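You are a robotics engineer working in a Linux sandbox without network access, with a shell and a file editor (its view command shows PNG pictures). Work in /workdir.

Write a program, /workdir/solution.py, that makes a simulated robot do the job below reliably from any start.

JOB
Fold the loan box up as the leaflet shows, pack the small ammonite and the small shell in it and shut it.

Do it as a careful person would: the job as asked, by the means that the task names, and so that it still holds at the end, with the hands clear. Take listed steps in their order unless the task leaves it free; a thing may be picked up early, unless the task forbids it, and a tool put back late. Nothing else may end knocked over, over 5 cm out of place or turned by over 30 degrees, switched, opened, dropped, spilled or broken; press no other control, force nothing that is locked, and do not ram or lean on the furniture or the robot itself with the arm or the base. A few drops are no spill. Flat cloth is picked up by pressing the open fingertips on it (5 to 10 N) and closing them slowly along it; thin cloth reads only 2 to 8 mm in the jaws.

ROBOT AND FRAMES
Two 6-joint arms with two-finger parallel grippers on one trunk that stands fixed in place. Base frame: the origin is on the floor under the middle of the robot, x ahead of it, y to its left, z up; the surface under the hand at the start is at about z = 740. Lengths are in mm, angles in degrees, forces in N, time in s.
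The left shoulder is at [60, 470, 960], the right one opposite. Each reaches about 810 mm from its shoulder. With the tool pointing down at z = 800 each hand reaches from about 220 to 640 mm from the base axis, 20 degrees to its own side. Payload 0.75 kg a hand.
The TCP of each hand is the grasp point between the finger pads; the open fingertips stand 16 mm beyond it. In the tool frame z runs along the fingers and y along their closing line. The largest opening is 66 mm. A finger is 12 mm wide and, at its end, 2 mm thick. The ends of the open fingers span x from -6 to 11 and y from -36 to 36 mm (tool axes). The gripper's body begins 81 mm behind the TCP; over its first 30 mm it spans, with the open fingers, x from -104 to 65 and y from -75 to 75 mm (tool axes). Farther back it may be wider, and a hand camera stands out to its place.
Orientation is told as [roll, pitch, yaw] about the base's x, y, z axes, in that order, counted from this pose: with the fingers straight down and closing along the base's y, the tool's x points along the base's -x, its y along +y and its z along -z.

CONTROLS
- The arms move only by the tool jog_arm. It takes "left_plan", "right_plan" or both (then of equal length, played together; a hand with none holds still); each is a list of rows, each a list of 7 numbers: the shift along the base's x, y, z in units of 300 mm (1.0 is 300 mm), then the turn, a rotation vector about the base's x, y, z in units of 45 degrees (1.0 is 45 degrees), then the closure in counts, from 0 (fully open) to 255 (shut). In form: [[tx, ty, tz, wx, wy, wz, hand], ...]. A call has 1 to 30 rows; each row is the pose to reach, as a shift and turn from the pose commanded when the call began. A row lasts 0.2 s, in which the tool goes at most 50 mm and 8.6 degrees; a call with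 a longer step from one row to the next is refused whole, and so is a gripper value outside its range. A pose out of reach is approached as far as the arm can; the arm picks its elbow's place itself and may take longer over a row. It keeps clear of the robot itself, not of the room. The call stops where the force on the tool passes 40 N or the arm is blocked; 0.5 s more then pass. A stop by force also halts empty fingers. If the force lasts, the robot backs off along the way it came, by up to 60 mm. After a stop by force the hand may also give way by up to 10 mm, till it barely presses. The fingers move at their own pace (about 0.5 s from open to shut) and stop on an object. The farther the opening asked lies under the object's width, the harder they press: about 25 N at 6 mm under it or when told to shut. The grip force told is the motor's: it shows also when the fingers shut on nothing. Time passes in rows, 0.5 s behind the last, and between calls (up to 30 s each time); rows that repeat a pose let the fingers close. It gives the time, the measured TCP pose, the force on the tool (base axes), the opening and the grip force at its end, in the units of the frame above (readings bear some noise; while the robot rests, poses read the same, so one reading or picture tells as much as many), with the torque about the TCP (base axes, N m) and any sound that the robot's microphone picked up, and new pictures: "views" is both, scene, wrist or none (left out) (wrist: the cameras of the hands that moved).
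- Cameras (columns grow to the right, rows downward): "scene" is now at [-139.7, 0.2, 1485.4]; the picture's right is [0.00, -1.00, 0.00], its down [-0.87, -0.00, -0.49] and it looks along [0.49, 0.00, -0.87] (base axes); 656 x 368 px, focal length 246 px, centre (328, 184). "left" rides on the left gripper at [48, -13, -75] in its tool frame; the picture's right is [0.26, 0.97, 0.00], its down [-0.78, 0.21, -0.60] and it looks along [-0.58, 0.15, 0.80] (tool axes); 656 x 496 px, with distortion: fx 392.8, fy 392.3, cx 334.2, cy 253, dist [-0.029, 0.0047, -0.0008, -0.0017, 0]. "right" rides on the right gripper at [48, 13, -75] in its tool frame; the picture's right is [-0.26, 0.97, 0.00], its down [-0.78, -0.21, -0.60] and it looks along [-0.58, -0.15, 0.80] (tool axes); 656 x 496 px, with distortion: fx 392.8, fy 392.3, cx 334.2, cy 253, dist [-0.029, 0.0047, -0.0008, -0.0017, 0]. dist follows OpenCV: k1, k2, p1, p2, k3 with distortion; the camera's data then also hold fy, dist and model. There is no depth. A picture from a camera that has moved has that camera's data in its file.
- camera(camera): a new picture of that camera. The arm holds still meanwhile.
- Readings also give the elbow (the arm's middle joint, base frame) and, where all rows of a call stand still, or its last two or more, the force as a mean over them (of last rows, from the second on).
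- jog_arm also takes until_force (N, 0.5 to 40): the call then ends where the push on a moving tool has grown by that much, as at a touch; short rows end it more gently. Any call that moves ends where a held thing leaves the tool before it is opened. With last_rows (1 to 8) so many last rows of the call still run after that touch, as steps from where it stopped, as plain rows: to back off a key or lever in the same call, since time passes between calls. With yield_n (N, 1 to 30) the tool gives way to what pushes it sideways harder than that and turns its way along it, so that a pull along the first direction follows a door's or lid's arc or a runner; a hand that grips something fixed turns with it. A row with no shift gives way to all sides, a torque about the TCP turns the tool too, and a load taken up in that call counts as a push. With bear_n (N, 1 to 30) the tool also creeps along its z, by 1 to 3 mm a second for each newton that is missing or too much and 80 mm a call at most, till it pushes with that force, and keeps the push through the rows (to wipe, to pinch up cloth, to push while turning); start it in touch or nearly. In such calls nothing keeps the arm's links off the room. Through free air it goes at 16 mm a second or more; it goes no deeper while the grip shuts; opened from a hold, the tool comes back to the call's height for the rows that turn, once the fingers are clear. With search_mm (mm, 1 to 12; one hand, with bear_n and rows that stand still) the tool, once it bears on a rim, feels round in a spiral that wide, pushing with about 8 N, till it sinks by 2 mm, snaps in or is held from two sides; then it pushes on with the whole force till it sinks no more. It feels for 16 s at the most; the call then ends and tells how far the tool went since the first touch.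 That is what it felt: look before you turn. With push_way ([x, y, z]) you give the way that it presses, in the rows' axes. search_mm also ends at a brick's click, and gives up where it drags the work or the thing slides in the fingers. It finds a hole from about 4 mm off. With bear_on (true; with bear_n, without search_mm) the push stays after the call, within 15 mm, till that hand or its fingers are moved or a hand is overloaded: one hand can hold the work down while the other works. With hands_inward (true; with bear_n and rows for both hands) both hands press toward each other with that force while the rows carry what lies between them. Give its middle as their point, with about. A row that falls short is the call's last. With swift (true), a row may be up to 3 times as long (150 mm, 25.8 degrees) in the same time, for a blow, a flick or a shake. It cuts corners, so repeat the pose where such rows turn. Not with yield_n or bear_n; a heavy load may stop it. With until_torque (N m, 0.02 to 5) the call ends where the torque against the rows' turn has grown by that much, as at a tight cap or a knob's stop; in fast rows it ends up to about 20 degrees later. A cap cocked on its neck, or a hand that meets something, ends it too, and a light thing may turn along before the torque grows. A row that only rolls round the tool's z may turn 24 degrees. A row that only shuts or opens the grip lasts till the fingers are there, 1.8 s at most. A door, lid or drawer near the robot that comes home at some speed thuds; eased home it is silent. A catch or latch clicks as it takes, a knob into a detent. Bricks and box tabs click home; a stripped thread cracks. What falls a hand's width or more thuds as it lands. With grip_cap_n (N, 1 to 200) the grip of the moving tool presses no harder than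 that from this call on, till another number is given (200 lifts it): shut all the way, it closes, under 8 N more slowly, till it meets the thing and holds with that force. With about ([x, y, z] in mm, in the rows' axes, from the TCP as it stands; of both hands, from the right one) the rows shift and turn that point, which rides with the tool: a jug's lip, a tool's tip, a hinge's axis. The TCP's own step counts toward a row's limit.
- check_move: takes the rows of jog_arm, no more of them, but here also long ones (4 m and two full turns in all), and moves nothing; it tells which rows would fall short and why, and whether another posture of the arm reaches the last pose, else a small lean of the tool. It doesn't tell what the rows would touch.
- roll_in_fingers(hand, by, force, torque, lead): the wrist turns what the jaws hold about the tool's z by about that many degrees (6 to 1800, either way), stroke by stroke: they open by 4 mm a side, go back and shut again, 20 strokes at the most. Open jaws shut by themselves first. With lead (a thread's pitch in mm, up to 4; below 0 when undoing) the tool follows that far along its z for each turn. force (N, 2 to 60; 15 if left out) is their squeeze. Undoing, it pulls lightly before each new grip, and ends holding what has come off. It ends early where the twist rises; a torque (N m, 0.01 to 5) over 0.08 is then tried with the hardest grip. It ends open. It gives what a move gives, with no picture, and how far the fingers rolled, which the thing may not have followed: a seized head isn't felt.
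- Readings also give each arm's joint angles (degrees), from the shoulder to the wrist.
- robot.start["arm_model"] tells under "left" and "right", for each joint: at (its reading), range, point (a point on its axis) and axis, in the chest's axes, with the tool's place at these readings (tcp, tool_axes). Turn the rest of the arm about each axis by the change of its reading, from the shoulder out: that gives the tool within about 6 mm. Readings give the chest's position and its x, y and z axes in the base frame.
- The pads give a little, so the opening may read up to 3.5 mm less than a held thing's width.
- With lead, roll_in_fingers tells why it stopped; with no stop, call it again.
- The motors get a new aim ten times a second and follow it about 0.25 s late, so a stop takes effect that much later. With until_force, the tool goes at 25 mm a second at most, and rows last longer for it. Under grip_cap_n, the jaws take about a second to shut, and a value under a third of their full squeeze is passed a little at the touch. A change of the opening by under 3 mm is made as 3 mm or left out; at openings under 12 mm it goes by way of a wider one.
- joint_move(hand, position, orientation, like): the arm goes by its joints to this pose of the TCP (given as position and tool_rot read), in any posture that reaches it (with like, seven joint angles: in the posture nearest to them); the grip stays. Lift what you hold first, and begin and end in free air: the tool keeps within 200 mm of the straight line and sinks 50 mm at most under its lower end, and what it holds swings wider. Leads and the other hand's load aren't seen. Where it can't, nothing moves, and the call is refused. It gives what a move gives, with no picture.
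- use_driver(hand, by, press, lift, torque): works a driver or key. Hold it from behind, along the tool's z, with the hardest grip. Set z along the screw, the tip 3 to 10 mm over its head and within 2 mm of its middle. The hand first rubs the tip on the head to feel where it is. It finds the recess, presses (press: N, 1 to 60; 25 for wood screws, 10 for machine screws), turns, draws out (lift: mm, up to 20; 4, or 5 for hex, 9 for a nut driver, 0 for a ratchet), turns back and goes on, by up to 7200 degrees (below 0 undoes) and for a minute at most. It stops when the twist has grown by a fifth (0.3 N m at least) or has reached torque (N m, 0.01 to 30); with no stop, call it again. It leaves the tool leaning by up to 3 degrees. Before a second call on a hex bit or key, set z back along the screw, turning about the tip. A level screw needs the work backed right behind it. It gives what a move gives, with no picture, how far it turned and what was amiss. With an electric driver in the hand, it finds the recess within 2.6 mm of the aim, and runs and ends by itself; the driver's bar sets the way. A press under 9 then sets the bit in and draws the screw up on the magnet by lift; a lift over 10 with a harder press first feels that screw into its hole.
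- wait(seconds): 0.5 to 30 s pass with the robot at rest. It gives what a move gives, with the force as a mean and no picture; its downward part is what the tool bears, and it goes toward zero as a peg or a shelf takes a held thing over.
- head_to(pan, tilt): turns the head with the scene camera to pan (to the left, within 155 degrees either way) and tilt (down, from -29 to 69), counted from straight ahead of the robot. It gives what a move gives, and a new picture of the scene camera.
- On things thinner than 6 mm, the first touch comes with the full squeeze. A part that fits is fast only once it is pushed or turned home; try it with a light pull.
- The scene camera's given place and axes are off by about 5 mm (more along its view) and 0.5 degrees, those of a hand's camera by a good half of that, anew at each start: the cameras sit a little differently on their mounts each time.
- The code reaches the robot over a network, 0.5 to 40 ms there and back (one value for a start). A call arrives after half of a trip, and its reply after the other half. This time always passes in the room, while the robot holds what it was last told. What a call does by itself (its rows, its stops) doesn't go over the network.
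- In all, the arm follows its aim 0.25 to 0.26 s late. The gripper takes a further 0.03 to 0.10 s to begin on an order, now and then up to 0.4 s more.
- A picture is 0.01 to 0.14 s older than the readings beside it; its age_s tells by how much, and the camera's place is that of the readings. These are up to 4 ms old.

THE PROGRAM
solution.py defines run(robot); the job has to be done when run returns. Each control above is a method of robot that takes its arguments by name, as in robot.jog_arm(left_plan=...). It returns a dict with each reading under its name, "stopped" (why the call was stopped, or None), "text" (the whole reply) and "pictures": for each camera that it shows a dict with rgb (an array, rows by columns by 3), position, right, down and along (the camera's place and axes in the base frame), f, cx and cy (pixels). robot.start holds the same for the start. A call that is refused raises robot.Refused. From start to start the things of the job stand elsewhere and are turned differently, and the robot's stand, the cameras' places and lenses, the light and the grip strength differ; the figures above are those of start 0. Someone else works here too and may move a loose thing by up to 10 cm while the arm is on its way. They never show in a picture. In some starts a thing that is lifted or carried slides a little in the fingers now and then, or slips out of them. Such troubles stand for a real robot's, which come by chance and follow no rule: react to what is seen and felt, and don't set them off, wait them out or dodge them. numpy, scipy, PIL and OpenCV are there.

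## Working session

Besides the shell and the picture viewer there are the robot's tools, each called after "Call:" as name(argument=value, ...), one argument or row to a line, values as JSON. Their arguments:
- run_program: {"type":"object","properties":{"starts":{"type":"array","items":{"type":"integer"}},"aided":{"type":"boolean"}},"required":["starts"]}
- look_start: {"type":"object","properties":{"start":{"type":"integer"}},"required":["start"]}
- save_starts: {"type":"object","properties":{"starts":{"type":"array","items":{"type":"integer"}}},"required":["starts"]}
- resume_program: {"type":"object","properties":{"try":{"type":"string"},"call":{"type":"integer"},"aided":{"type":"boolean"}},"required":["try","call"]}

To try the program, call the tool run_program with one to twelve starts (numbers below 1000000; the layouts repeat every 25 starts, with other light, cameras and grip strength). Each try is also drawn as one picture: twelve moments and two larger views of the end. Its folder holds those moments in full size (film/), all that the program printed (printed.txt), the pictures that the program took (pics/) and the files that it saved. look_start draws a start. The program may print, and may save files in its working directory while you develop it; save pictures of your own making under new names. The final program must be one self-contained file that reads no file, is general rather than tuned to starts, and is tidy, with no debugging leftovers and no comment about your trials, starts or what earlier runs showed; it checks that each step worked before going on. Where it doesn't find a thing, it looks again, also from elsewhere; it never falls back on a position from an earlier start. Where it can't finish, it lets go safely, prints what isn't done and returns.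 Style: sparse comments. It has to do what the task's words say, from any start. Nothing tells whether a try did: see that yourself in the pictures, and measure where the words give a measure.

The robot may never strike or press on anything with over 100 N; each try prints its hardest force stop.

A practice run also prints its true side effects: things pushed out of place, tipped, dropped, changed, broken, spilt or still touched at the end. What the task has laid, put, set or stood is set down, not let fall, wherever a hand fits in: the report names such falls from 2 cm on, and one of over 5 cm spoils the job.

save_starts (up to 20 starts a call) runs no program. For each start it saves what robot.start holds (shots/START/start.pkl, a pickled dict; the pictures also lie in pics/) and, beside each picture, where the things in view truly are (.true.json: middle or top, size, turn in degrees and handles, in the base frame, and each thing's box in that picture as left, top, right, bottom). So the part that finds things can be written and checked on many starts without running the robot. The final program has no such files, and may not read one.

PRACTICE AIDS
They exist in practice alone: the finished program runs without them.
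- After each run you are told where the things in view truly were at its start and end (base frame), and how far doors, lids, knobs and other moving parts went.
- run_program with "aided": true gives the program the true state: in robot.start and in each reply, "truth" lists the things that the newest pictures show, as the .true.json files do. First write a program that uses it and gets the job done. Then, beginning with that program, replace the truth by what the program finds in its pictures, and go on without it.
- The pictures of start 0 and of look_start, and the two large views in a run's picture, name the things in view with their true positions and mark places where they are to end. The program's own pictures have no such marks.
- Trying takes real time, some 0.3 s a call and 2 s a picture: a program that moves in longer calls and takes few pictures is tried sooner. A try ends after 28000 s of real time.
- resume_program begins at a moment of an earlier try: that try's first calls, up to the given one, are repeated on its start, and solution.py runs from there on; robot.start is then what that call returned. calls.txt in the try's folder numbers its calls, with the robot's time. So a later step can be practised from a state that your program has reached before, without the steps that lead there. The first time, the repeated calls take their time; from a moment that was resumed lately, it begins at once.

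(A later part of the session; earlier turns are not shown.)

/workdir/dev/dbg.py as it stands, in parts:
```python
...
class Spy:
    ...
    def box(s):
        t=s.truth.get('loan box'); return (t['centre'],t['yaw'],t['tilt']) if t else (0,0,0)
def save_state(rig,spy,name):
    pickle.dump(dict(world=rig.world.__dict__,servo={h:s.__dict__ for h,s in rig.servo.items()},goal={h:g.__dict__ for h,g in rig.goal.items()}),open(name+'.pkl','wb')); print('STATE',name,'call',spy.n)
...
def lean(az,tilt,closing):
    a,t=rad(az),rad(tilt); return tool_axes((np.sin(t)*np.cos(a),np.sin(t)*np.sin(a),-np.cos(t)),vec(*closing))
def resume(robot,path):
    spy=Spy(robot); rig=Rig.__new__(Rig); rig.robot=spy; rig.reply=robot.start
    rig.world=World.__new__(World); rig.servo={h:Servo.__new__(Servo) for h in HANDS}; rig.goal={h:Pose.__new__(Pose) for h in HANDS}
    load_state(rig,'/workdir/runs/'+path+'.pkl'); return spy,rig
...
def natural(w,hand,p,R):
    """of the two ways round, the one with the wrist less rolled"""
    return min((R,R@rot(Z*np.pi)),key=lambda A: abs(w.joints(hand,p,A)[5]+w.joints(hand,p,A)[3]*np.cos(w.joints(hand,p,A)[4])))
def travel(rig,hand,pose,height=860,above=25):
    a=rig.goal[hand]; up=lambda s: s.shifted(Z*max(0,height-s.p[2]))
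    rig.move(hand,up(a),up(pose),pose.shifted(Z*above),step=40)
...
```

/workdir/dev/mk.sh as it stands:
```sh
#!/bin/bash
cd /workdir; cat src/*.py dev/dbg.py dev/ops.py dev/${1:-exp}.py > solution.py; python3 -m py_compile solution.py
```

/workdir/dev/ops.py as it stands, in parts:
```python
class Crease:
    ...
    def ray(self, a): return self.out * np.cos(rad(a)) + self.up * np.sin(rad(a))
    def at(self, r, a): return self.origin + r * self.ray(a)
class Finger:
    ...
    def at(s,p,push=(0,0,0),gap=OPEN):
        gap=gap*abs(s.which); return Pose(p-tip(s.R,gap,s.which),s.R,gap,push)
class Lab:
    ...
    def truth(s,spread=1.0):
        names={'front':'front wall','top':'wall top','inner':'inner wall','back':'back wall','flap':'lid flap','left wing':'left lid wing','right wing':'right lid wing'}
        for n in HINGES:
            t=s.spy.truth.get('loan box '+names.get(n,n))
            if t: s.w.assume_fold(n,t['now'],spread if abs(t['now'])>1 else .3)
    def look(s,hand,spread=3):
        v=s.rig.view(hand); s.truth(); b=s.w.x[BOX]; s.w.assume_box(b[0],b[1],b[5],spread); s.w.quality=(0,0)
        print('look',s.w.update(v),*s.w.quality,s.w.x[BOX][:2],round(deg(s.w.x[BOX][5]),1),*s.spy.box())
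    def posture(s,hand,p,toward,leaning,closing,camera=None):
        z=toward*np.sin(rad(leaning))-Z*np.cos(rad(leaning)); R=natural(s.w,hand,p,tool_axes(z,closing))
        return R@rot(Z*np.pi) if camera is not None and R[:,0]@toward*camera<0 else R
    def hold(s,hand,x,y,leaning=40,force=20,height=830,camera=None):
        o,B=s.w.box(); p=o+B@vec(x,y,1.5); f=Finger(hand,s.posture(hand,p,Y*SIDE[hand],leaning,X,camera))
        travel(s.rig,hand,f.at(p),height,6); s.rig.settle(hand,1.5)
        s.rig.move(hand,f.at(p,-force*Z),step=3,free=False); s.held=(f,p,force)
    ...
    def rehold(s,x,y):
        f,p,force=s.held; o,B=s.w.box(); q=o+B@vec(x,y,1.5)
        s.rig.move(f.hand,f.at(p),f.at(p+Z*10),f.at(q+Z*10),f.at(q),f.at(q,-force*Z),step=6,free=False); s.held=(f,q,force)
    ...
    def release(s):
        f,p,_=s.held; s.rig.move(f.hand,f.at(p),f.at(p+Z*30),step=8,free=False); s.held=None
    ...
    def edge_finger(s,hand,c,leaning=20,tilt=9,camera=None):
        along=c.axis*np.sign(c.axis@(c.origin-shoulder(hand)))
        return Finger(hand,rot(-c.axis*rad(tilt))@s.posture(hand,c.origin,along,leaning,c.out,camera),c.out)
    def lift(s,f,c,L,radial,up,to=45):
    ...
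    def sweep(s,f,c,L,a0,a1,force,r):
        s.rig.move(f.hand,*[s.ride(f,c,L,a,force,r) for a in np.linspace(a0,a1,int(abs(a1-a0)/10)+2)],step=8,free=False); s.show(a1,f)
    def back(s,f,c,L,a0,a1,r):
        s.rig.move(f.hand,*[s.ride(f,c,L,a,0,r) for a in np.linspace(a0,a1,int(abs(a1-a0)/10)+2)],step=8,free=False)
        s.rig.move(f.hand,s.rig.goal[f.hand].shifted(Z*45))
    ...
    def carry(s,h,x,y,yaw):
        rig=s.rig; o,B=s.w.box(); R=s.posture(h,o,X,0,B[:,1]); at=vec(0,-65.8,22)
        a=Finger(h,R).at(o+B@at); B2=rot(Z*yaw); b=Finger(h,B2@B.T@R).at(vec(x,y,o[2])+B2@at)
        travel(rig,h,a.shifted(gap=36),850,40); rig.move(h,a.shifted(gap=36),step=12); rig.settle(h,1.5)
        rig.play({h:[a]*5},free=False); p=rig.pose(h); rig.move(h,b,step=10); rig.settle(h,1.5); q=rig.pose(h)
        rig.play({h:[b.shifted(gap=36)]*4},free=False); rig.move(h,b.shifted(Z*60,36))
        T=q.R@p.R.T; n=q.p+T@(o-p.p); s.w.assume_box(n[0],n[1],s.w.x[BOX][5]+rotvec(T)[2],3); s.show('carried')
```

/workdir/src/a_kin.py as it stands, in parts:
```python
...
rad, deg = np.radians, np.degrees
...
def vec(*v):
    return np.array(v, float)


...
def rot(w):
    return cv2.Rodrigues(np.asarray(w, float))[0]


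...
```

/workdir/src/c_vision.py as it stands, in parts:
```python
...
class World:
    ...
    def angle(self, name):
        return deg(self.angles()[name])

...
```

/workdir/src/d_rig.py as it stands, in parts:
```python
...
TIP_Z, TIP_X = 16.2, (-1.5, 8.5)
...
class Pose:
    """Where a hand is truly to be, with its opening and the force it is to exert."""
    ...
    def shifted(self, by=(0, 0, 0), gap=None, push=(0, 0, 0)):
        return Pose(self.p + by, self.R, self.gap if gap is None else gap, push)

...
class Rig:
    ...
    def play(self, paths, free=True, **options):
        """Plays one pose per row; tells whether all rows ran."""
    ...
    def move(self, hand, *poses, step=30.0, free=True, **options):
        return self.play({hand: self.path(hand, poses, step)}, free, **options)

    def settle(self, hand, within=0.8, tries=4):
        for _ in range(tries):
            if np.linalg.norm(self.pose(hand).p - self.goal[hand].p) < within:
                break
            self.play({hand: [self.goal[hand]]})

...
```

```bash
cd /workdir && cat src/c_vision.py
```

```text
# ---------------------------------------------------------------- seeing

class View:
    """One picture with the readings that belong to it."""

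    def __init__(self, name, reply, readings):
        data = reply["pictures"][name]
        self.name = name
        self.rgb = data["rgb"].astype(np.float32)
        self.given = vec(*data["position"]), np.column_stack([data["right"], data["down"], data["along"]])
        self.focal = vec(data["f"], data.get("fy", data["f"]))
        self.centre = vec(data["cx"], data["cy"])
        self.dist = np.zeros(5) if data.get("dist") is None else vec(*data["dist"])
        self.q = inverse(name, *read_pose(readings, name)) if name in HANDS else None
        smooth = cv2.GaussianBlur(self.rgb, (0, 0), 1.0)
        self.warmth = (smooth[..., 0] - smooth[..., 2]) / (smooth.sum(2) + 30)
        dark = (smooth.max(2) < 0.33 * np.percentile(smooth.max(2), 90)) & (smooth[..., 0] - smooth[..., 2] < 22)
        size = 9 if name in HANDS else 3
        self.robot = cv2.dilate(cv2.morphologyEx(dark.astype(np.uint8), cv2.MORPH_OPEN, np.ones((size, size))),
                                np.ones((size - 2, size - 2))) > 0

    def pixels(self, local):
        depth = np.maximum(local[..., 2], 1e-3)
        x, y = np.clip(local[..., 0] / depth, -2, 2), np.clip(local[..., 1] / depth, -2, 2)
        k1, k2, p1, p2, k3 = self.dist
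        r = x * x + y * y
        g = 1 + r * (k1 + r * (k2 + r * k3))
        bent = np.stack([x * g + 2 * p1 * x * y + p2 * (r + 2 * x * x),
                         y * g + 2 * p2 * x * y + p1 * (r + 2 * y * y)], -1)
        return np.where(local[..., 2:] > 10, bent * self.focal + self.centre, -1e4)

    def project(self, camera, points):
        return self.pixels((points - camera[0]) @ camera[1])

    def sample(self, image, at, outside=np.nan):
        return map_coordinates(image, [at[..., 1], at[..., 0]], order=1, cval=outside)


class Map:
    """A view laid flat on a level plane: rows run along x, columns along y."""

    def __init__(self, view, camera, low, high, step, height=TABLE):
        self.low, self.step = vec(*low), step
        x, y = np.meshgrid(np.arange(low[0], high[0], step), np.arange(low[1], high[1], step), indexing="ij")
        self.points = np.stack([x, y, np.full_like(x, height)], -1)
        at = view.project(camera, self.points).astype(np.float32)

        def lay(image):
            return cv2.remap(image, at[..., 0], at[..., 1], cv2.INTER_LINEAR)

        self.rgb, self.warmth = lay(view.rgb), lay(view.warmth)
        self.seen = lay((~view.robot).astype(np.float32)) > 0.99

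    def cell(self, points):
        return ((np.asarray(points)[..., :2] - self.low) / self.step)[..., ::-1]

    def fill(self, polygons):
        mask = np.zeros(self.seen.shape, np.uint8)
        for polygon in polygons:
            cv2.fillPoly(mask, [np.round(self.cell(polygon) * 16).astype(np.int32)], 1, shift=4)
        return mask > 0

    def card(self):
        """+1 where it is warm like card, -1 where it is grey like the mat, 0 where the robot hides it."""
        values = self.warmth[self.seen]
        if values.size < 50:
            return np.zeros(self.seen.shape, np.float32)
        scaled = np.clip((values + 0.1) * 640, 0, 255).astype(np.uint8)
        split = cv2.threshold(scaled, 0, 1, cv2.THRESH_OTSU)[0] / 640 - 0.1
        return (np.clip((self.warmth - split) / 0.02, -1, 1) * self.seen).astype(np.float32)


def match_blank(flat, yaws):
    """The flat blank's best (score, x, y, yaw) in a map; a blank in full view scores 1."""
    half = int(320 / flat.step)
    image = cv2.copyMakeBorder(flat.card(), half, half, half, half, cv2.BORDER_CONSTANT)
    best = (-np.inf, 0, 0, 0)
    for yaw in yaws:
        shape = np.zeros((2 * half + 1,) * 2, np.uint8)
        for panel in PANELS.values():
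            corners = (panel.outline @ rot(Z * yaw).T)[:, 1::-1] / flat.step + half
            cv2.fillPoly(shape, [np.round(corners * 16).astype(np.int32)], 1, shift=4)
        disc = cv2.getStructuringElement(cv2.MORPH_ELLIPSE, (int(24 / flat.step) * 2 + 1,) * 2)
        ring, core = cv2.dilate(shape, disc) - shape, cv2.erode(shape, disc)
        pattern = shape - 0.8 * core - ring
        _, score, _, at = cv2.minMaxLoc(cv2.matchTemplate(image, pattern.astype(np.float32), cv2.TM_CCORR))
        best = max(best, (score / np.abs(pattern).sum(), *(flat.low + vec(at[1], at[0]) * flat.step), yaw))
    return best


# The state: errors of each arm (joints, foot, camera mount), of the scene camera, the box's pose, its hinges,
# and a small error of the camera that is new for each picture.
SLOT = {"left": slice(0, 18), "right": slice(18, 36), "scene": slice(36, 42)}
BOX, FOLDS, SHAKE = slice(42, 48), slice(48, 48 + len(HINGES)), slice(48 + len(HINGES), 54 + len(HINGES))
ARM_SPREAD = np.r_[rad([1.2, 0.5, 0.5, 3, 3, 2]), 7, 4, 2, rad([0.3, 0.3, 0.01]), 2, 2, 2.5, rad([0.4, 0.4, 0.8])]
SCENE_SPREAD = np.r_[4, 4, 8, rad([0.5, 0.5, 0.5])]
SHAKE_SPREAD = np.r_[0.25, 0.25, 0.25, rad([0.06, 0.06, 0.06])]


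class World:
    """Keeps one estimate of where the arms, the cameras and the box truly are, and refines it with each picture."""

    def __init__(self, start):
        self.x = np.zeros(SHAKE.stop)
        self.x[BOX.start + 2] = TABLE + CARD / 2
        box = np.r_[300, 300, 0.1, rad([0.03, 0.03, 90])]
        self.P = np.diag(np.r_[ARM_SPREAD, ARM_SPREAD, SCENE_SPREAD, box, np.full(len(HINGES), 1e-3), SHAKE_SPREAD] ** 2)
        self.mount = {}
        for hand in HANDS:
            (p, R), (eye, axes) = read_pose(start, hand), View(hand, start, start).given
            self.mount[hand] = (eye - p) @ R, rot(rotvec(R.T @ axes))

    def tool(self, hand, q, x=None):
        c = (self.x if x is None else x)[SLOT[hand]]
        p, R = forward(hand, q + c[:6])
        lean = rot(c[9:12])
        return shoulder(hand) + c[6:9] + lean @ (p - shoulder(hand)), lean @ R

    def joints(self, hand, p, R):
        c = self.x[SLOT[hand]]
        lean = rot(c[9:12])
        return inverse(hand, shoulder(hand) + (p - shoulder(hand) - c[6:9]) @ lean, lean.T @ R) - c[:6]

    def camera(self, view, x=None):
        x = self.x if x is None else x
        eye, axes = view.given
        if view.name in HANDS:
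            p, R = self.tool(view.name, view.q, x)
            eye, axes = p + R @ self.mount[view.name][0], R @ self.mount[view.name][1]
        error = x[SLOT[view.name]][-6:] + x[SHAKE]
        return eye + axes @ error[:3], axes @ rot(error[3:])

    def box(self, x=None):
        b = (self.x if x is None else x)[BOX]
        return b[:3].copy(), rot(vec(b[3], b[4], 0)) @ rot(Z * b[5])

    def angles(self, x=None):
        return dict(zip(HINGES, (self.x if x is None else x)[FOLDS]))

    def angle(self, name):
        return deg(self.angles()[name])

    def frames(self, x=None):
        return panel_frames(self.angles(x), *self.box(x))

    def assume(self, index, value, spread):
        self.x[index] = value
        self.P[index, :] = self.P[:, index] = 0
        self.P[index, index] = spread ** 2

    def assume_box(self, x, y, yaw, spread=10.0):
        for i, value, s in ((0, x, spread), (1, y, spread), (5, yaw, spread / 150)):
            self.assume(BOX.start + i, value, s)

    def assume_fold(self, name, angle, spread):
        self.assume(FOLDS.start + HINGES.index(name), rad(angle), rad(spread))

    def rim(self, x, eye):
        """The visible points on the cut edges: their panel, place on the flat blank and outward normal there."""
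        frames, owner, spots, normals = self.frames(x), [], [], []
        for i, (name, (R, t)) in enumerate(frames.items()):
            panel = PANELS[name]
            owner += [i] * len(panel.rim)
            spots.append(panel.rim + Z * CARD / 2 * np.sign((eye - t) @ R[:, 2]))
            normals.append(panel.rim_normals)
        owner, spots, normals = np.array(owner), np.vstack(spots), np.vstack(normals)
        shown = ~hidden(self.place(x, owner, spots), owner, eye, frames)
        return owner[shown], spots[shown], normals[shown]

    def place(self, x, owner, spots):
        R, t = map(np.array, zip(*self.frames(x).values()))
        return np.einsum("nij,nj->ni", R[owner], spots) + t[owner]

    def edges(self, view, x, image, reach):
        """Looks across each visible cut edge for the step from card to something darker."""
        camera = self.camera(view, x)
        owner, spots, normals = self.rim(x, camera[0])
        at, along, out = (view.project(camera, self.place(x, owner, spots + d))
                          for d in (0, np.cross(Z, normals) * 0.5, normals * 0.5))
        across = (along - at)[:, ::-1] * (1, -1)
        across /= np.linalg.norm(across, axis=1, keepdims=True) + 1e-9
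        across *= np.sign(((out - at) * across).sum(1))[:, None]
        steps = np.arange(-reach - 1, reach + 1.01, 0.5)
        profile = view.sample(image, at[:, None] + across[:, None] * steps[:, None])
        clear = np.isfinite(profile[:, len(steps) // 2 - 2:len(steps) // 2 + 3]).all(1)
        drop = np.nan_to_num(profile[:, :-4] - profile[:, 4:])
        k, n = np.clip(drop.argmax(1), 1, drop.shape[1] - 2), np.arange(len(at))
        a, b, c = drop[n, k - 1], drop[n, k], drop[n, k + 1]
        offset = steps[k + 2] + 0.5 * np.clip(0.5 * (a - c) / np.minimum(a - 2 * b + c, -1e-6), -1, 1)
        found = b > 12
        return owner[found], spots[found], (at + across * offset[:, None])[found], across[found], clear.sum()

    def solve(self, view, x, owner, spots, at, across, scale):
        """Robust Gauss-Newton steps on the distances of the model's points from the lines seen."""
        def misfit(x):
            return ((view.project(self.camera(view, x), self.place(x, owner, spots)) - at) * across).sum(1)

        prior = np.linalg.inv(self.P)
        loose = [i for i in range(FOLDS.start, FOLDS.stop) if self.P[i, i] > 2e-6]
        step = np.minimum(np.sqrt(np.diag(self.P)) * 1e-2, 1e-4)
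        r, J = misfit(x), np.zeros((len(at), len(x)))
        for i in np.r_[SLOT[view.name], BOX, loose, SHAKE].astype(int):
            J[:, i] = (misfit(x + np.eye(len(x))[i] * step[i]) - r) / step[i]
        change = np.zeros(len(x))
        for _ in range(6):
            weight = 1 / (1 + ((r + J @ change) / scale) ** 2) / (2 * scale) ** 2
            information = prior + J.T @ (J * weight[:, None])
            change = -np.linalg.solve(information, J.T @ (weight * r) + prior @ (x - self.x))
        return x + change, information, r + J @ change

    def align(self, view):
        """A first fit of a view of the flat blank that may be some centimetres off."""
        x, y, _, _, _, yaw = self.x[BOX]
        flat = Map(view, self.camera(view), (x - 340, y - 340), (x + 340, y + 340), 4.0)
        _, x, y, yaw = match_blank(flat, yaw + rad(np.arange(-9, 10, 3)))
        spots = np.array([(a, b, 0) for a in (-100, 0, 100) for b in (-150, 0, 150)], float)
        at = view.project(self.camera(view), vec(x, y, TABLE) + spots @ rot(Z * yaw).T)
        shown = (np.abs(at - view.centre) < view.centre * 1.3).all(1)
        spots, at, x = np.repeat(spots[shown], 2, 0), np.repeat(at[shown], 2, 0), self.x
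        for _ in range(2):
            x = self.solve(view, x, np.zeros(len(at), int), spots, at, np.tile(np.eye(2), (len(at) // 2, 1)), 4.0)[0]
        return x

    def update(self, view, rough=False):
        """Takes a picture into the estimate if the box's edges fit it; tells whether they did."""
        x = self.align(view) if rough else self.x
        warm, red = (np.where(view.robot, np.nan, image) for image in (600 * view.warmth, view.rgb[..., 0]))
        size = 1.0 if view.name in HANDS else 0.4
        for image, reach, scale in ((warm, 24, 5), (warm, 12, 2.5), (red, 6, 1), (red, 3, 0.5), (red, 3, 0.4)):
            *found, expected = self.edges(view, x, image, max(2, round(reach * size)))
            if len(found[0]) < 25:
                return False
            x, information, r = self.solve(view, x, *found, max(scale * size, 0.4))
        self.quality = (np.abs(r) < 1).sum(), expected
        if (np.abs(r) < 1).sum() < max(40, 0.55 * expected):
            return False
        self.x, self.P = x, np.linalg.inv(information)
        for i, spread in zip(range(SHAKE.start, SHAKE.stop), SHAKE_SPREAD):
            self.assume(i, 0, spread)
        return True
```

```bash
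cd /workdir && for f in exp_roll exp_click exp_wings exp_lid0 exp fake cat lib; do echo "#### $f"; cat dev/$f.py; done; ls runs | tail -8; ls runs/041_start1; cat runs/041_start1/printed.txt
```

```text
#### exp_roll
def run(robot):
    spy,rig=resume(robot,'028_start1/b'); w=rig.world; L=Lab(spy,rig); h='left'; L.holding('right',22)
    view=Pose((345,130,870),natural(w,'left',vec(345,130,870),lean(-85,0,X)))
    c=Crease(w,'front'); R0=L.posture(h,c.origin,X,0,c.out); f=Finger(h,R0)
    gap=lambda: print('gap',rig.reply['left_finger_gap'],end=' ')
    def pinch(a,t,gap=0,back=0,force=0):
        R=rot(c.axis*rad(a+t-90))@R0
        return Pose(c.at(49.1,a)+c.ray(a+t)*(2+back)-R@vec(3.5,0,TIP_Z),R,gap,-force*c.ray(a+70))
    rig.move(h,pinch(43,12,40,70)); rig.move(h,pinch(43,12,40,0),step=12); rig.settle(h)
    rig.play({h:[pinch(43,12)]*6},free=False); gap(); L.show('grip',f)
    for (a0,t0,f0),(a1,t1,f1) in (((43,12,0),(30,45,4)),((30,45,4),(12,85,6)),((12,85,6),(4,118,6))):
        rig.play({h:[pinch(a0+(a1-a0)*k,t0+(t1-t0)*k,force=f0+(f1-f0)*k) for k in np.linspace(0,1,8)[1:]]},free=False); gap(); L.show(t1,f)
    spy.wait(seconds=5); L.show('held',f)
    rig.play({h:[pinch(4+31*k,118-42*k,force=6*(1-k)) for k in np.linspace(0,1,8)]},free=False); L.show('back',f)
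    rig.play({h:[pinch(35,76,30)]*3+[pinch(35,76,30,b) for b in (20,40,60,75)]},free=False); L.show('rest',f)
    rig.move(h,view.shifted(vec(0,40,30))); L.look(h); L.show('free'); save_state(rig,spy,'a')
    def outer(a,r,tilt,gap=OPEN,push=0*Z): return Finger(h,rot(-c.axis*rad(tilt))@R0,c.out).at(c.at(r,a)-1.5*c.ray(a+90),push,gap)
    f=Finger(h,R0,c.out); a0=w.angle('front')
    travel(rig,h,outer(a0-12,75,45).shifted(Z*15),870,0)
    rig.move(h,outer(a0-12,62,45),outer(a0-12,42,45),step=10); L.show('under',f)
    rig.move(h,*[outer(a,42,45,push=2.5*c.ray(a+90)) for a in np.linspace(a0,89,6)],step=10,free=False); L.show('up',f); spy.camera(camera='left')
    back=-2*c.out
    for r,tilt,g in ((41,28,50),(40,12,42),(38,0,40),(30,-3,38),(23,-3,32),(21,0,22),(20,0,14)):
        rig.move(h,outer(89,r,tilt,g,-3*Z*(tilt<20)+back*(tilt>20)),step=6,free=False); gap(); L.show(r,f)
    save_state(rig,spy,'c')
    rig.play({h:[outer(89,20,0,9,-2*Z).shifted(gap=0,push=-2*Z)]*4},free=False); gap(); L.show('squeeze',f)
    rig.play({h:[rig.goal[h].shifted(gap=30)]*4},free=False); L.show('open',f)
    rig.move(h,rig.goal[h].shifted(Z*60),view); L.look(h); L.show('end')
    save_state(rig,spy,'d')
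#### exp_click
def run(robot):
    spy,rig=resume(robot,'034_start1/d'); w=rig.world; L=Lab(spy,rig); h='left'
    rig.servo['right'].reset(rig.reply); rig.goal['right']=rig.pose('right'); rig.move('right',rig.goal['right'].shifted(vec(0,-30,40)))
    w.assume_box(370,-13.5,w.x[BOX][5],3); L.look(h,4)
    view=Pose((345,130,870),natural(w,'left',vec(345,130,870),lean(-85,0,X)))
    c=Crease(w,'front'); R0=L.posture(h,c.origin,X,0,c.out); f=Finger(h,R0,c.out)
    gap=lambda: print('gap',rig.reply['left_finger_gap'],rig.reply['left_gripper_force'],end=' ')
    def mid(z,gap,push=0*Z): return Finger(h,R0).at(c.origin-c.out*5+Z*z,push).shifted(gap=gap,push=push)
    travel(rig,h,mid(40,36),850,20); rig.move(h,mid(6,36),step=10); rig.settle(h); L.show('low',f)
    for g in (22,14,0):
        rig.play({h:[mid(6,g)]*4},free=False); gap(); L.show(g,f)
    rig.play({h:[mid(6,30)]*4},free=False); L.show('open',f)
    rig.move(h,rig.goal[h].shifted(Z*70),step=10); L.show('up'); save_state(rig,spy,'a')
    R=L.posture(h,c.origin,X,0,X); f=Finger(h,R); p=c.origin-c.out*5+Z*52
    travel(rig,h,f.at(p),850,8); rig.settle(h)
    for force in (8,16,24,32):
        rig.move(h,f.at(p,-force*Z),step=3,free=False); rig.play({h:[rig.goal[h]]*2},free=False); L.show(force,f)
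    rig.move(h,f.at(p),f.at(p+Z*40),step=8,free=False)
    rig.move(h,view); L.look(h); L.show('end')
    save_state(rig,spy,'d')
#### exp_wings
def run(robot):
    spy,rig=resume(robot,'035_start1/d'); w=rig.world; L=Lab(spy,rig); h='right'; L.truth(.5)
    travel(rig,h,Pose((360,-330,880),natural(w,h,vec(360,-330,880),lean(60,0,X))),880,0)
    L.carry('left',388,80,np.pi)
    p=vec(380,-70,930); travel(rig,h,Pose(p,natural(w,h,p,lean(90,0,X))),900,0); L.look(h); rig.move(h,rig.goal[h].shifted(vec(0,-180,0)))
    L.hold('left',32,174,30,24,860,1); L.show('hold'); save_state(rig,spy,'a')
    for name,along,span,leaning,cam in (('left wing',8,41.3,25,1),('right wing',-8,41.3,18,1),('flap',0,41.8,0,None)):
        if name=='right wing': L.rehold(-32,174)
        if name=='flap': L.rehold(0,148)
        c=Crease(w,name,along); f=L.edge_finger(h,c,leaning,9,cam); f.extra=14*(name=='flap')
        if name!='left wing':
            g=rig.goal[h]; rig.move(h,Pose((g.p[0],-250,850),g.R),Pose((290,-250,850),f.R))
        L.lift(f,c,span,16,4)
        L.sweep(f,c,span,25,90,3,32); L.sweep(f,c,span,90,140,3.5,32); L.sweep(f,c,span,140,168,4,32)
        spy.wait(seconds=5); L.show('held',f); L.back(f,c,span,168,85,32); L.show('rest')
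        save_state(rig,spy,name[0])
    L.release(); rig.move('right',rig.goal['right'].shifted(vec(0,-100,60))); travel(rig,'left',Pose((365,70,900),natural(w,'left',vec(365,70,900),lean(-85,0,X))),900,0); L.look('left'); L.show('end')
    save_state(rig,spy,'d')
#### exp_lid0
def run(robot):
    spy,rig=resume(robot,'037_start1/d'); w=rig.world; L=Lab(spy,rig); h='right'; H='left'; L.truth(.5)
    o,B=w.box(); c=Crease(w,'back')
    L.hold(H,0,35,25,18,860,1)
    R0=L.posture(h,c.origin,X,0,c.out)
    def grip(b,gap=0,pull=0):
        tilt=9+b*.85; R=rot(c.axis*rad(tilt))@R0
        return Pose(c.at(177,b)+c.ray(101+b)*12-R@vec(3.5,0,TIP_Z),R,gap,pull*c.ray(b)+.3*pull*c.ray(b+90))
    f=Finger(h,R0)
    travel(rig,h,grip(0,36),860,45); rig.move(h,grip(0,36),step=12); rig.settle(h,1.5); rig.play({h:[grip(0)]*5},free=False)
    rig.play({h:[grip(b,0,min(4,1+b)) for b in range(0,37,3)]},free=False); L.show('lifted',f)
    spy.wait(seconds=5)
    rig.play({h:[grip(b) for b in (32,28,24,20,16)]+[grip(16,40)]*3},free=False); g=rig.goal[h]; rig.move(h,g.shifted(-g.R[:,2]*50)); L.show('rest',f)
    fh,p,_=L.held; q=o+B@vec(0,-69,50.6)
    rig.move(H,fh.at(p),fh.at(p+Z*65),fh.at(q+Z*15),fh.at(q+Z*5),step=15); rig.settle(H,1.5); rig.move(H,fh.at(q,-16*Z+4*B[:,1]),step=3,free=False); L.show('top',fh)
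    save_state(rig,spy,'a')
    def push(b,l,leaning=45,force=1.2,rho=108):
        R=L.posture(h,c.origin,-c.out,leaning,c.axis,-1); corner=R@vec(np.interp(b+l,(120,150),(-1.5,8.5)),0,TIP_Z)
        return Pose(c.at(49,b)+rho*c.ray(b+l)-1.5*c.ray(b+l+90)-corner,R,0,force*c.ray(b+l+90))
    travel(rig,h,push(4,0,45,0,165),900,20); rig.move(h,push(4,0,45,0,165),push(4,0,45,0,130),push(6,0,45,0,120),push(20,0,rho=118),step=12); L.show('under')
    f=Finger(h,rig.goal[h].R)
    for stage in ([(b,5,45,1.2,114) for b in (30,40,50,60)],[(70,6),(80,8),(90,10)],[(90,20),(90,30),(90,40),(89,50)]):
        rig.move(h,*[push(*s) for s in stage],step=12,free=False); L.show(stage[-1][:2],f)
    save_state(rig,spy,'b')
    for b,l in ((85,64),(83,76),(83,82),(86,86),(90,90)):
        rig.move(h,push(b,l,40,1.5),step=6,free=False); L.show((b,l),Finger(h,rig.goal[h].R))
    rig.move(h,push(90,90,40,8),step=3,free=False); L.show('press'); spy.wait(seconds=8); save_state(rig,spy,'c')
    rig.move(h,push(90,90,40,0),push(90,90,40,0).shifted(Z*60),step=5,free=False); L.show('off')
    rig.move(h,rig.goal[h].shifted(vec(0,-150,50))); rig.move(H,fh.at(q+Z*5),fh.at(q+Z*40+Y*40),Pose((375,200,900),natural(w,'left',vec(365,130,900),lean(-85,0,X)))); spy.camera(camera='left'); L.show('end')
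    save_state(rig,spy,'d')
#### exp
def run(robot):
    spy,rig=resume(robot,'040_start1/b'); w=rig.world; L=Lab(spy,rig); h='right'; H='left'
    o,B=w.box(); c=Crease(w,'back')
    def push(b,l,leaning=45,force=1.2,rho=100):
        R=L.posture(h,c.origin,-c.out,leaning,c.axis,-1); corner=R@vec(np.interp(b+l,(120,150),(-1.5,8.5)),0,TIP_Z)
        return Pose(c.at(49,b)+rho*c.ray(b+l)-1.5*c.ray(b+l+90)-corner,R,0,force*c.ray(b+l+90))
    f=Finger(h,rig.goal[h].R)
    R=L.posture(H,o,B[:,1],38,B[:,0],1); g=Finger(H,R)
    def fence(y,z): return Pose(o+B@vec(0,y,z)-R@vec(8.5,0,TIP_Z),R,0)
    rig.move(H,rig.goal[H].shifted(),fence(-75,66),fence(-88,66),step=6,free=False); L.show('off',g)
    rig.move(h,push(90,57,42),push(90,64,40),step=6,free=False); L.show(64,f)
    rig.move(H,fence(-70,63),fence(-52,63),step=4,free=False); L.show('fence',g)
    for l in (70,76,82):
        rig.move(h,push(89,l,40,1.5),step=4,free=False); L.show(l,f)
    rig.move(H,fence(-75,72),fence(-130,110),step=10,free=False); L.show('away',g)
    rig.move(h,push(90,90,40,2),step=4,free=False); L.show(90,f)
    rig.move(h,push(90,90,40,8),step=3,free=False); L.show('press',f); spy.wait(seconds=8); save_state(rig,spy,'c')
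    rig.move(h,push(90,90,40,0),push(90,90,40,0).shifted(Z*60),step=5,free=False); L.show('off')
    rig.move(h,rig.goal[h].shifted(vec(0,-150,50))); rig.move(H,Pose((375,200,900),natural(w,'left',vec(365,130,900),lean(-85,0,X)))); spy.camera(camera='left'); L.show('end')
    save_state(rig,spy,'d')
#### fake
# dry run of solution.py against an ideal robot, to catch slips of the pen
import sys,pickle,runpy,os,numpy as np
os.makedirs('/tmp/dry',exist_ok=True); os.chdir('/tmp/dry')
G=runpy.run_path('/workdir/solution.py')
from scipy.spatial.transform import Rotation
class Refused(Exception): pass
class Fake:
    Refused=Refused
    def __init__(s,start): s.start=start; s.r=dict(start); s.r['stopped']=None; s.r['text']=''; s.aim={}
    def jog_arm(s,**kw):
        s.r=dict(s.r)
        for h in ('left','right'):
            if h+'_plan' in kw:
                rows=np.array(kw[h+'_plan']); d=np.diff(np.vstack([np.zeros(7),rows]),axis=0)
                assert len(rows)<=30
                p,R=G['read_pose'](s.r,h); p=p+rows[-1,:3]*300; R=G['rot'](np.radians(rows[-1,3:6]*45))@R
                s.r[h+'_position']=list(p); s.r[h+'_tool_rot']=list(Rotation.from_matrix(R@G['DOWN']).as_euler('xyz',degrees=True)); s.r[h+'_finger_gap']=66*(1-rows[-1,6]/255)
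        return s.r
    def __getattr__(s,n): return lambda **kw: {**s.r,'pictures':s.start['pictures']}
st=pickle.load(open('/workdir/shots/%s/start.pkl'%(sys.argv[1] if len(sys.argv)>1 else 1),'rb'))
import json,glob
st['truth']=[t for f in glob.glob('/workdir/shots/%s/pics/*.true.json'%(sys.argv[1] if len(sys.argv)>1 else 1)) for t in json.load(open(f))['things']]
S=G['Servo']
def commands(self,joints,poses,at):
    self.sliding=np.zeros(6); return [G['Pose'](*G['forward'](self.hand,q),p.gap) for q,p in zip(joints,poses)]
def rows(self,aims):
    self.aim=G['read_pose'](F.r,self.hand); return rows0(self,aims)
rows0=S.rows; S.commands=commands; S.rows=rows; S.learn=lambda s,q: None
F=Fake(st); G['run'](F)
#### cat
import sys,cv2,numpy as np
ims=[cv2.imread(p) for p in sys.argv[2:]]
n=int(sys.argv[1]); h=max(i.shape[0] for i in ims); w=max(i.shape[1] for i in ims)
ims=[cv2.copyMakeBorder(i,0,h-i.shape[0],0,w-i.shape[1],cv2.BORDER_CONSTANT) for i in ims]
while len(ims)%n: ims.append(np.zeros_like(ims[0]))
cv2.imwrite('/workdir/m.png',np.vstack([np.hstack(ims[i:i+n]) for i in range(0,len(ims),n)]))
#### lib
import glob,pickle,time,json,os,sys
for f in sorted(glob.glob('/workdir/src/*.py')): exec(compile(open(f).read(),f,'exec'))
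np.set_printoptions(precision=2,suppress=True,linewidth=200)
TRUE=np.load('/workdir/dev/truepose.npy')
034_start1
035_start1
036_start1
037_start1
038_start1
039_start1
040_start1
041_start1
c.pkl
calls.txt
d.pkl
film
film.png
pics
printed.txt
solution.py
off tip [ -2.2 -95.1  60.4] F [-2.9  1.5 -1.3] wall top=90 lid flap=96 inner wall=89 lid=49 rlid wing=101 llid wing=101 rside=89 lside=89 back wall=90 rback ear=90 lback ear=90 [393.0, 78.0, 741.0] -180.0 0
64 tip [  0.3 -19.8  94.6] F [1.8 2.8 1.7] lid=64 [393.0, 78.0, 741.0] -180.0 0
fence tip [ -0.4 -63.1  54.1] F [ 2.1 -2.  -1.8] lid flap=101 [393.0, 78.0, 741.0] -180.0 0
70 tip [  0.1 -24.9  89.1] F [2.  2.7 1.1] lid flap=112 lid=67 [393.0, 82.0, 741.0] -179.0 0
76 tip [  0.2 -26.7  76.9] F [3.5 4.1 1.3] lid flap=113 lid=74 [394.0, 80.0, 741.0] -180.0 0
82 tip [ -0.9 -28.3  66.8] F [2.  4.1 3.2] lid flap=119 lid=80 [394.0, 77.0, 741.0] -180.0 0
away tip [  -0.8 -137.5  104.8] F [-2.6  0.6 -1.1] lid flap=101 lid=81 [394.0, 77.0, 741.0] -180.0 0
90 tip [ -0.7 -30.4  49.5] F [2.8 4.  1.6] lid=90 [394.0, 77.0, 741.0] -180.0 0 [85.7 99.  10.9]
press tip [ -0.8 -29.7  45.2] F [1.4 3.9 5.7] lid=93 rside=90 lside=90 [394.0, 76.0, 741.0] -180.0 0 [85.7 99.  10. ]
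STATE c call 10
off  lid=67 rlid wing=100 back wall=84 rback ear=89 lback ear=89 [394.0, 80.0, 742.0] -180.0 0 [85.7 99.  11.2]
end  lid=56 back wall=52 rback ear=88 lback ear=88 front wall=89 [394.0, 80.0, 742.0] -179.0 0
STATE d call 15
```

View /workdir/start0/pics/000_scene.png

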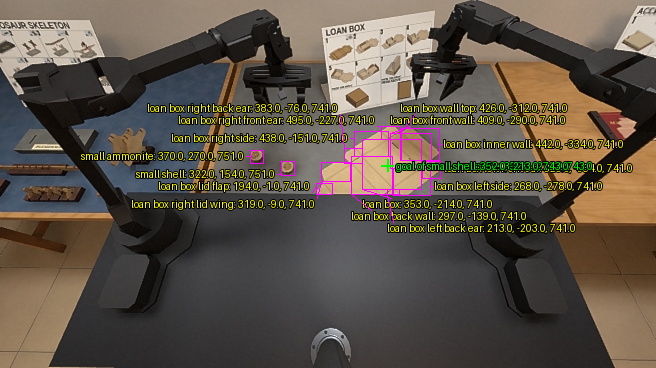

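View /workdir/runs/041_start1/film.png

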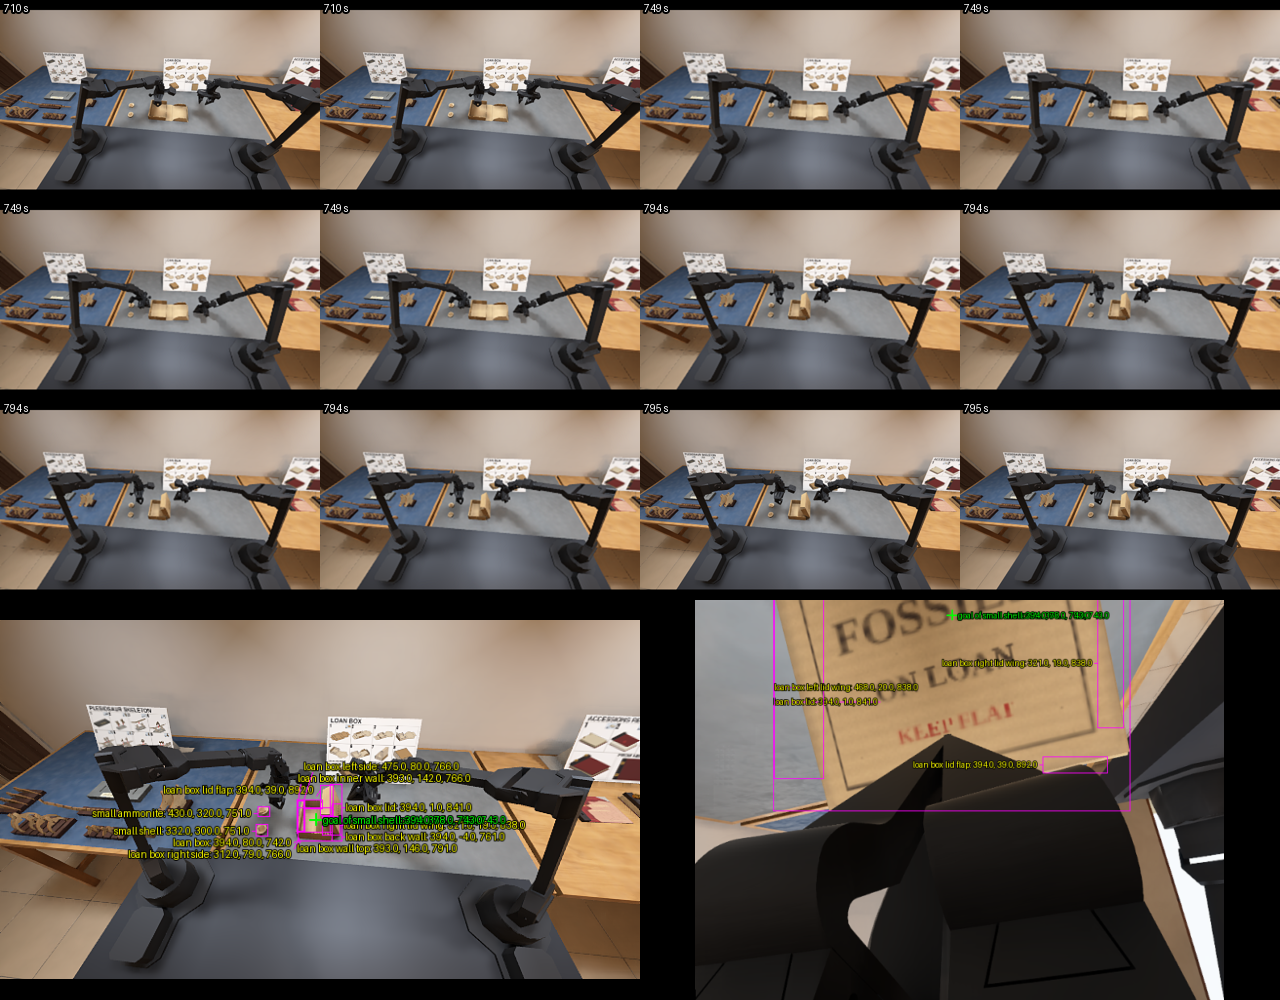

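```bash
cd /workdir && ls pics | head; ls shots/1/pics; python3 - <<'E'
import json
d=json.load(open('shots/1/pics/000_scene.true.json'))
for t in d['things']: print({k:v for k,v in t.items() if k!='box'})
E
cat runs/041_start1/calls.txt | tail -20
```

```text
000_left.json
000_left.png
000_left.true.json
000_right.json
000_right.png
000_right.true.json
000_scene.json
000_scene.png
000_scene.true.json
{'name': 'loan box', 'centre': [360.0, -92.0, 741.0], 'size': [163.0, 138.0, 3.0], 'yaw': -170.0, 'tilt': 0, 'foot_top_z': [740.0, 743.0]}
{'name': 'small ammonite', 'centre': [420.0, 243.0, 751.0], 'size': [48.0, 43.0, 23.0], 'yaw': -99.0, 'tilt': 0, 'foot_top_z': [740.0, 763.0]}
{'name': 'loan box inside', 'top': [360.0, -94.0, 743.0], 'size': [136.0, 101.0], 'yaw': -170.0}
{'name': 'small shell', 'centre': [359.0, 117.0, 751.0], 'size': [49.0, 44.0, 23.0], 'yaw': 174.0, 'tilt': 0, 'foot_top_z': [740.0, 763.0]}
{'name': 'loan box right side', 'centre': [255.0, -110.0, 741.0], 'moves': 'turns', 'axis': [-0.17, 0.98, 0.0], 'pivot': [279.0, -106.0, 741.0], 'now': -0.0, 'shut_open': [90.0, 0.0]}
{'name': 'loan box back wall', 'centre': [376.0, -184.0, 741.0], 'moves': 'turns', 'axis': [-0.98, -0.17, 0.0], 'pivot': [372.0, -160.0, 741.0], 'now': -0.0, 'shut_open': [90.0, 0.0]}
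{'name': 'loan box front wall', 'centre': [343.0, 1.0, 741.0], 'moves': 'turns', 'axis': [0.98, 0.17, 0.0], 'pivot': [348.0, -24.0, 741.0], 'now': -0.0, 'shut_open': [90.0, 0.0]}
{'name': 'loan box right back ear', 'centre': [271.0, -202.0, 741.0], 'handles': [[279.0, -222.0, 741.0]], 'moves': 'turns', 'axis': [-0.98, -0.17, 0.0], 'pivot': [266.0, -175.0, 741.0], 'now': 0.0, 'shut_open': [90.0, 0.0]}
{'name': 'loan box wall top', 'centre': [339.0, 28.0, 741.0], 'moves': 'turns', 'axis': [0.98, 0.17, 0.0], 'pivot': [339.0, 24.0, 741.0], 'now': -0.0, 'shut_open': [90.0, 0.0]}
{'name': 'loan box right front ear', 'centre': [239.0, -17.0, 741.0], 'handles': [[239.0, 6.0, 741.0]], 'moves': 'turns', 'axis': [0.98, 0.17, 0.0], 'pivot': [243.0, -46.0, 741.0], 'now': -0.0, 'shut_open': [90.0, 0.0]}
{'name': 'loan box left side', 'centre': [464.0, -73.0, 741.0], 'moves': 'turns', 'axis': [0.17, -0.98, 0.0], 'pivot': [440.0, -78.0, 741.0], 'now': -0.0, 'shut_open': [90.0, 0.0]}
{'name': 'loan box inner wall', 'centre': [334.0, 55.0, 741.0], 'handles': [[331.0, 71.0, 741.0]], 'moves': 'turns', 'axis': [0.98, 0.17, 0.0], 'pivot': [338.0, 31.0, 741.0], 'now': 0.0, 'shut_open': [90.0, 0.0]}
{'name': 'loan box left back ear', 'centre': [480.0, -165.0, 741.0], 'handles': [[474.0, -188.0, 741.0]], 'moves': 'turns', 'axis': [-0.98, -0.17, 0.0], 'pivot': [476.0, -138.0, 741.0], 'now': 0.0, 'shut_open': [90.0, 0.0]}
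{'name': 'loan box left front ear', 'centre': [448.0, 20.0, 741.0], 'handles': [[434.0, 41.0, 741.0]], 'moves': 'turns', 'axis': [0.98, 0.17, 0.0], 'pivot': [453.0, -9.0, 741.0], 'now': -0.0, 'shut_open': [90.0, 0.0]}
{'name': 'loan box lid', 'centre': [391.0, -271.0, 741.0], 'moves': 'turns', 'axis': [-0.98, -0.17, 0.0], 'pivot': [380.0, -208.0, 741.0], 'now': 0.0, 'shut_open': [90.0, 0.0]}
{'name': 'loan box right lid wing', 'centre': [298.0, -291.0, 741.0], 'handles': [[285.0, -305.0, 741.0]], 'moves': 'turns', 'axis': [-0.17, 0.98, 0.0], 'pivot': [315.0, -285.0, 741.0], 'now': 0.0, 'shut_open': [90.0, 0.0]}
343 748.6 s jog_arm
344 751.1 s jog_arm
345 754.3 s jog_arm
346 756.6 s jog_arm
347 758.8 s jog_arm
348 761.1 s jog_arm
349 763.0 s jog_arm
350 765.5 s jog_arm
351 766.8 s jog_arm
352 768.0 s jog_arm
353 769.1 s jog_arm
354 771.8 s jog_arm
355 773.1 s jog_arm
356 773.8 s jog_arm
357 782.4 s wait
358 785.5 s jog_arm
359 787.2 s jog_arm
360 793.8 s jog_arm
361 795.0 s jog_arm
362 795.0 s camera
```

```bash
cd /workdir && cp dev/exp.py dev/exp_lid1.py && cat > dev/exp.py <<'E'
def run(robot):
    spy,rig=resume(robot,'035_start1/d'); w=rig.world; L=Lab(spy,rig); h='right'; H='left'; L.truth(.5)
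    travel(rig,h,Pose((360,-330,880),natural(w,h,vec(360,-330,880),lean(60,0,X))),880,0)
    L.carry('left',388,80,np.pi)
    p=vec(380,-70,930); travel(rig,h,Pose(p,natural(w,h,p,lean(90,0,X))),900,0); L.look(h); rig.move(h,rig.goal[h].shifted(vec(0,-180,0)))
    L.hold('left',32,174,30,24,860,1)
    for name,along,span,leaning,cam,to in (('left wing',8,41.3,25,1,138),('right wing',-8,41.3,18,1,138),('flap',0,41.8,0,None,98)):
        if name=='right wing': L.rehold(-32,174)
        if name=='flap': L.rehold(0,148)
        c=Crease(w,name,along); f=L.edge_finger(h,c,leaning,9,cam); f.extra=14*(name=='flap')
        if name!='left wing':
            g=rig.goal[h]; rig.move(h,Pose((g.p[0],-250,850),g.R),Pose((290,-250,850),f.R))
        show=L.show; L.show=lambda *a: 0
        L.lift(f,c,span,16,4); L.show=show
        L.sweep(f,c,span,25,to,3,32)
        spy.wait(seconds=5); L.back(f,c,span,to,62 if name=='flap' else 75,32); L.show('rest')
    L.release(); rig.move('right',rig.goal['right'].shifted(vec(0,-100,60))); travel(rig,'left',Pose((365,70,900),natural(w,'left',vec(365,70,900),lean(-85,0,X))),900,0); L.look('left'); L.show('end')
    save_state(rig,spy,'a')
    o,B=w.box(); c=Crease(w,'back'); fl=w.angle('flap')
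    L.hold(H,0,35,25,18,860,1)
    R0=L.posture(h,c.origin,X,0,c.out)
    def grip(b,gap=0,pull=0):
        tilt=fl-90+b*.95; R=rot(c.axis*rad(tilt))@R0
        return Pose(c.at(177,b)+c.ray(fl+b)*12-R@vec(3.5,0,TIP_Z),R,gap,pull*c.ray(b)+.3*pull*c.ray(b+90))
    f=Finger(h,R0); g=grip(0,30)
    travel(rig,h,g.shifted(-g.R[:,2]*45),860,0); rig.move(h,g,step=12); rig.settle(h,1.5); rig.play({h:[grip(0)]*5},free=False)
    rig.play({h:[grip(b,0,min(4,1+b)) for b in range(0,37,3)]},free=False); L.show('lifted',f)
    spy.wait(seconds=5)
    rig.play({h:[grip(b) for b in (32,28,24,20,16)]+[grip(16,40)]*3},free=False); g=rig.goal[h]; rig.move(h,g.shifted(-g.R[:,2]*50)); L.show('rest',f)
    fh,p,_=L.held; q=o+B@vec(0,-69,50.6)
    rig.move(H,fh.at(p),fh.at(p+Z*65),fh.at(q+Z*15),fh.at(q+Z*5),step=15); rig.settle(H,1.5); rig.move(H,fh.at(q,-16*Z+4*B[:,1]),step=3,free=False); L.show('top',fh)
    save_state(rig,spy,'b')
    def push(b,l,leaning=45,force=1.2,rho=108):
        R=L.posture(h,c.origin,-c.out,leaning,c.axis,-1); corner=R@vec(np.interp(b+l,(120,150),(-1.5,8.5)),0,TIP_Z)
        return Pose(c.at(49,b)+rho*c.ray(b+l)-1.5*c.ray(b+l+90)-corner,R,0,force*c.ray(b+l+90))
    travel(rig,h,push(4,0,45,0,185),900,20); rig.move(h,push(4,0,45,0,185),push(4,0,45,0,130),push(6,0,45,0,120),push(20,0,rho=118),step=12); L.show('under')
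    f=Finger(h,rig.goal[h].R)
    for stage in ([(b,5,45,1.2,114) for b in (30,40,50,60)],[(70,6),(80,8),(90,10)],[(90,20),(90,30)],[(90,40),(89,50)]):
        rig.move(h,*[push(*s) for s in stage],step=12,free=False); L.show(stage[-1][:2],f)
    save_state(rig,spy,'c')
E
dev/mk.sh && python3 dev/fake.py 2>&1 | tail -30
```

```text
carried   [360.0, -92.0, 741.0] -170.0 0 [91.7 99.  20.8]
look False 67 437 [388.  80.] 180.0 [360.0, -92.0, 741.0] -170.0 0
138 tip [-54.3 190.3  22.5] F [ 0.2  0.2 -0.2]  [360.0, -92.0, 741.0] -170.0 0 [18. 88.  7.]
rest   [360.0, -92.0, 741.0] -170.0 0 [18. 99. 23.]
138 tip [ 54.3 190.3  22.5] F [ 0.2  0.2 -0.2]  [360.0, -92.0, 741.0] -170.0 0 [-5.8  8.8 -3.3] [17. -0. 42.  9. 14. 93.] [ 56.  70. 138.  33.  62. 138.]
rest   [360.0, -92.0, 741.0] -170.0 0 [ 9.3 48.8  8.7]
98 tip [ -0.  243.1  31.9] F [ 0.2  0.2 -0.2]  [360.0, -92.0, 741.0] -170.0 0 [10.6 66.5  0.7]
rest   [360.0, -92.0, 741.0] -170.0 0 [13.9 99.  30.3]
look False 0 0 [388.  80.] 180.0 [360.0, -92.0, 741.0] -170.0 0
end   [360.0, -92.0, 741.0] -170.0 0 [16.  99.  11.1]
STATE a call 49
lifted tip [  0.  222.  111.1] F [ 0.2  0.2 -0.2]  [360.0, -92.0, 741.0] -170.0 0 [99.  99.   3.2]
rest tip [ -0.  299.   65.3] F [ 0.2  0.2 -0.2]  [360.0, -92.0, 741.0] -170.0 0 [99.  99.  23.1]
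top tip [ -0.  -69.   50.6] F [ 0.4 -0.3 -0.2]  [360.0, -92.0, 741.0] -170.0 0 [99.  99.  22.3]
STATE b call 61
under   [360.0, -92.0, 741.0] -170.0 0 [99.  99.  25.2]
(60, 5) tip [  0.  150.2 138. ] F [ 0.2  0.2 -0.2]  [360.0, -92.0, 741.0] -170.0 0 [99.  99.  27.4]
(90, 10) tip [  0.   58.9 148.5] F [ 0.2  0.2 -0.2]  [360.0, -92.0, 741.0] -170.0 0 [94.8 99.  26.7]
(90, 30) tip [ -0.   23.5 136.2] F [ 0.2  0.2 -0.2]  [360.0, -92.0, 741.0] -170.0 0 [60.1 99.  26.2]
(89, 50) tip [  0.   -8.  118.4] F [ 0.2  0.2 -0.2]  [360.0, -92.0, 741.0] -170.0 0 [36.1 99.  22.6]
STATE c call 67
```

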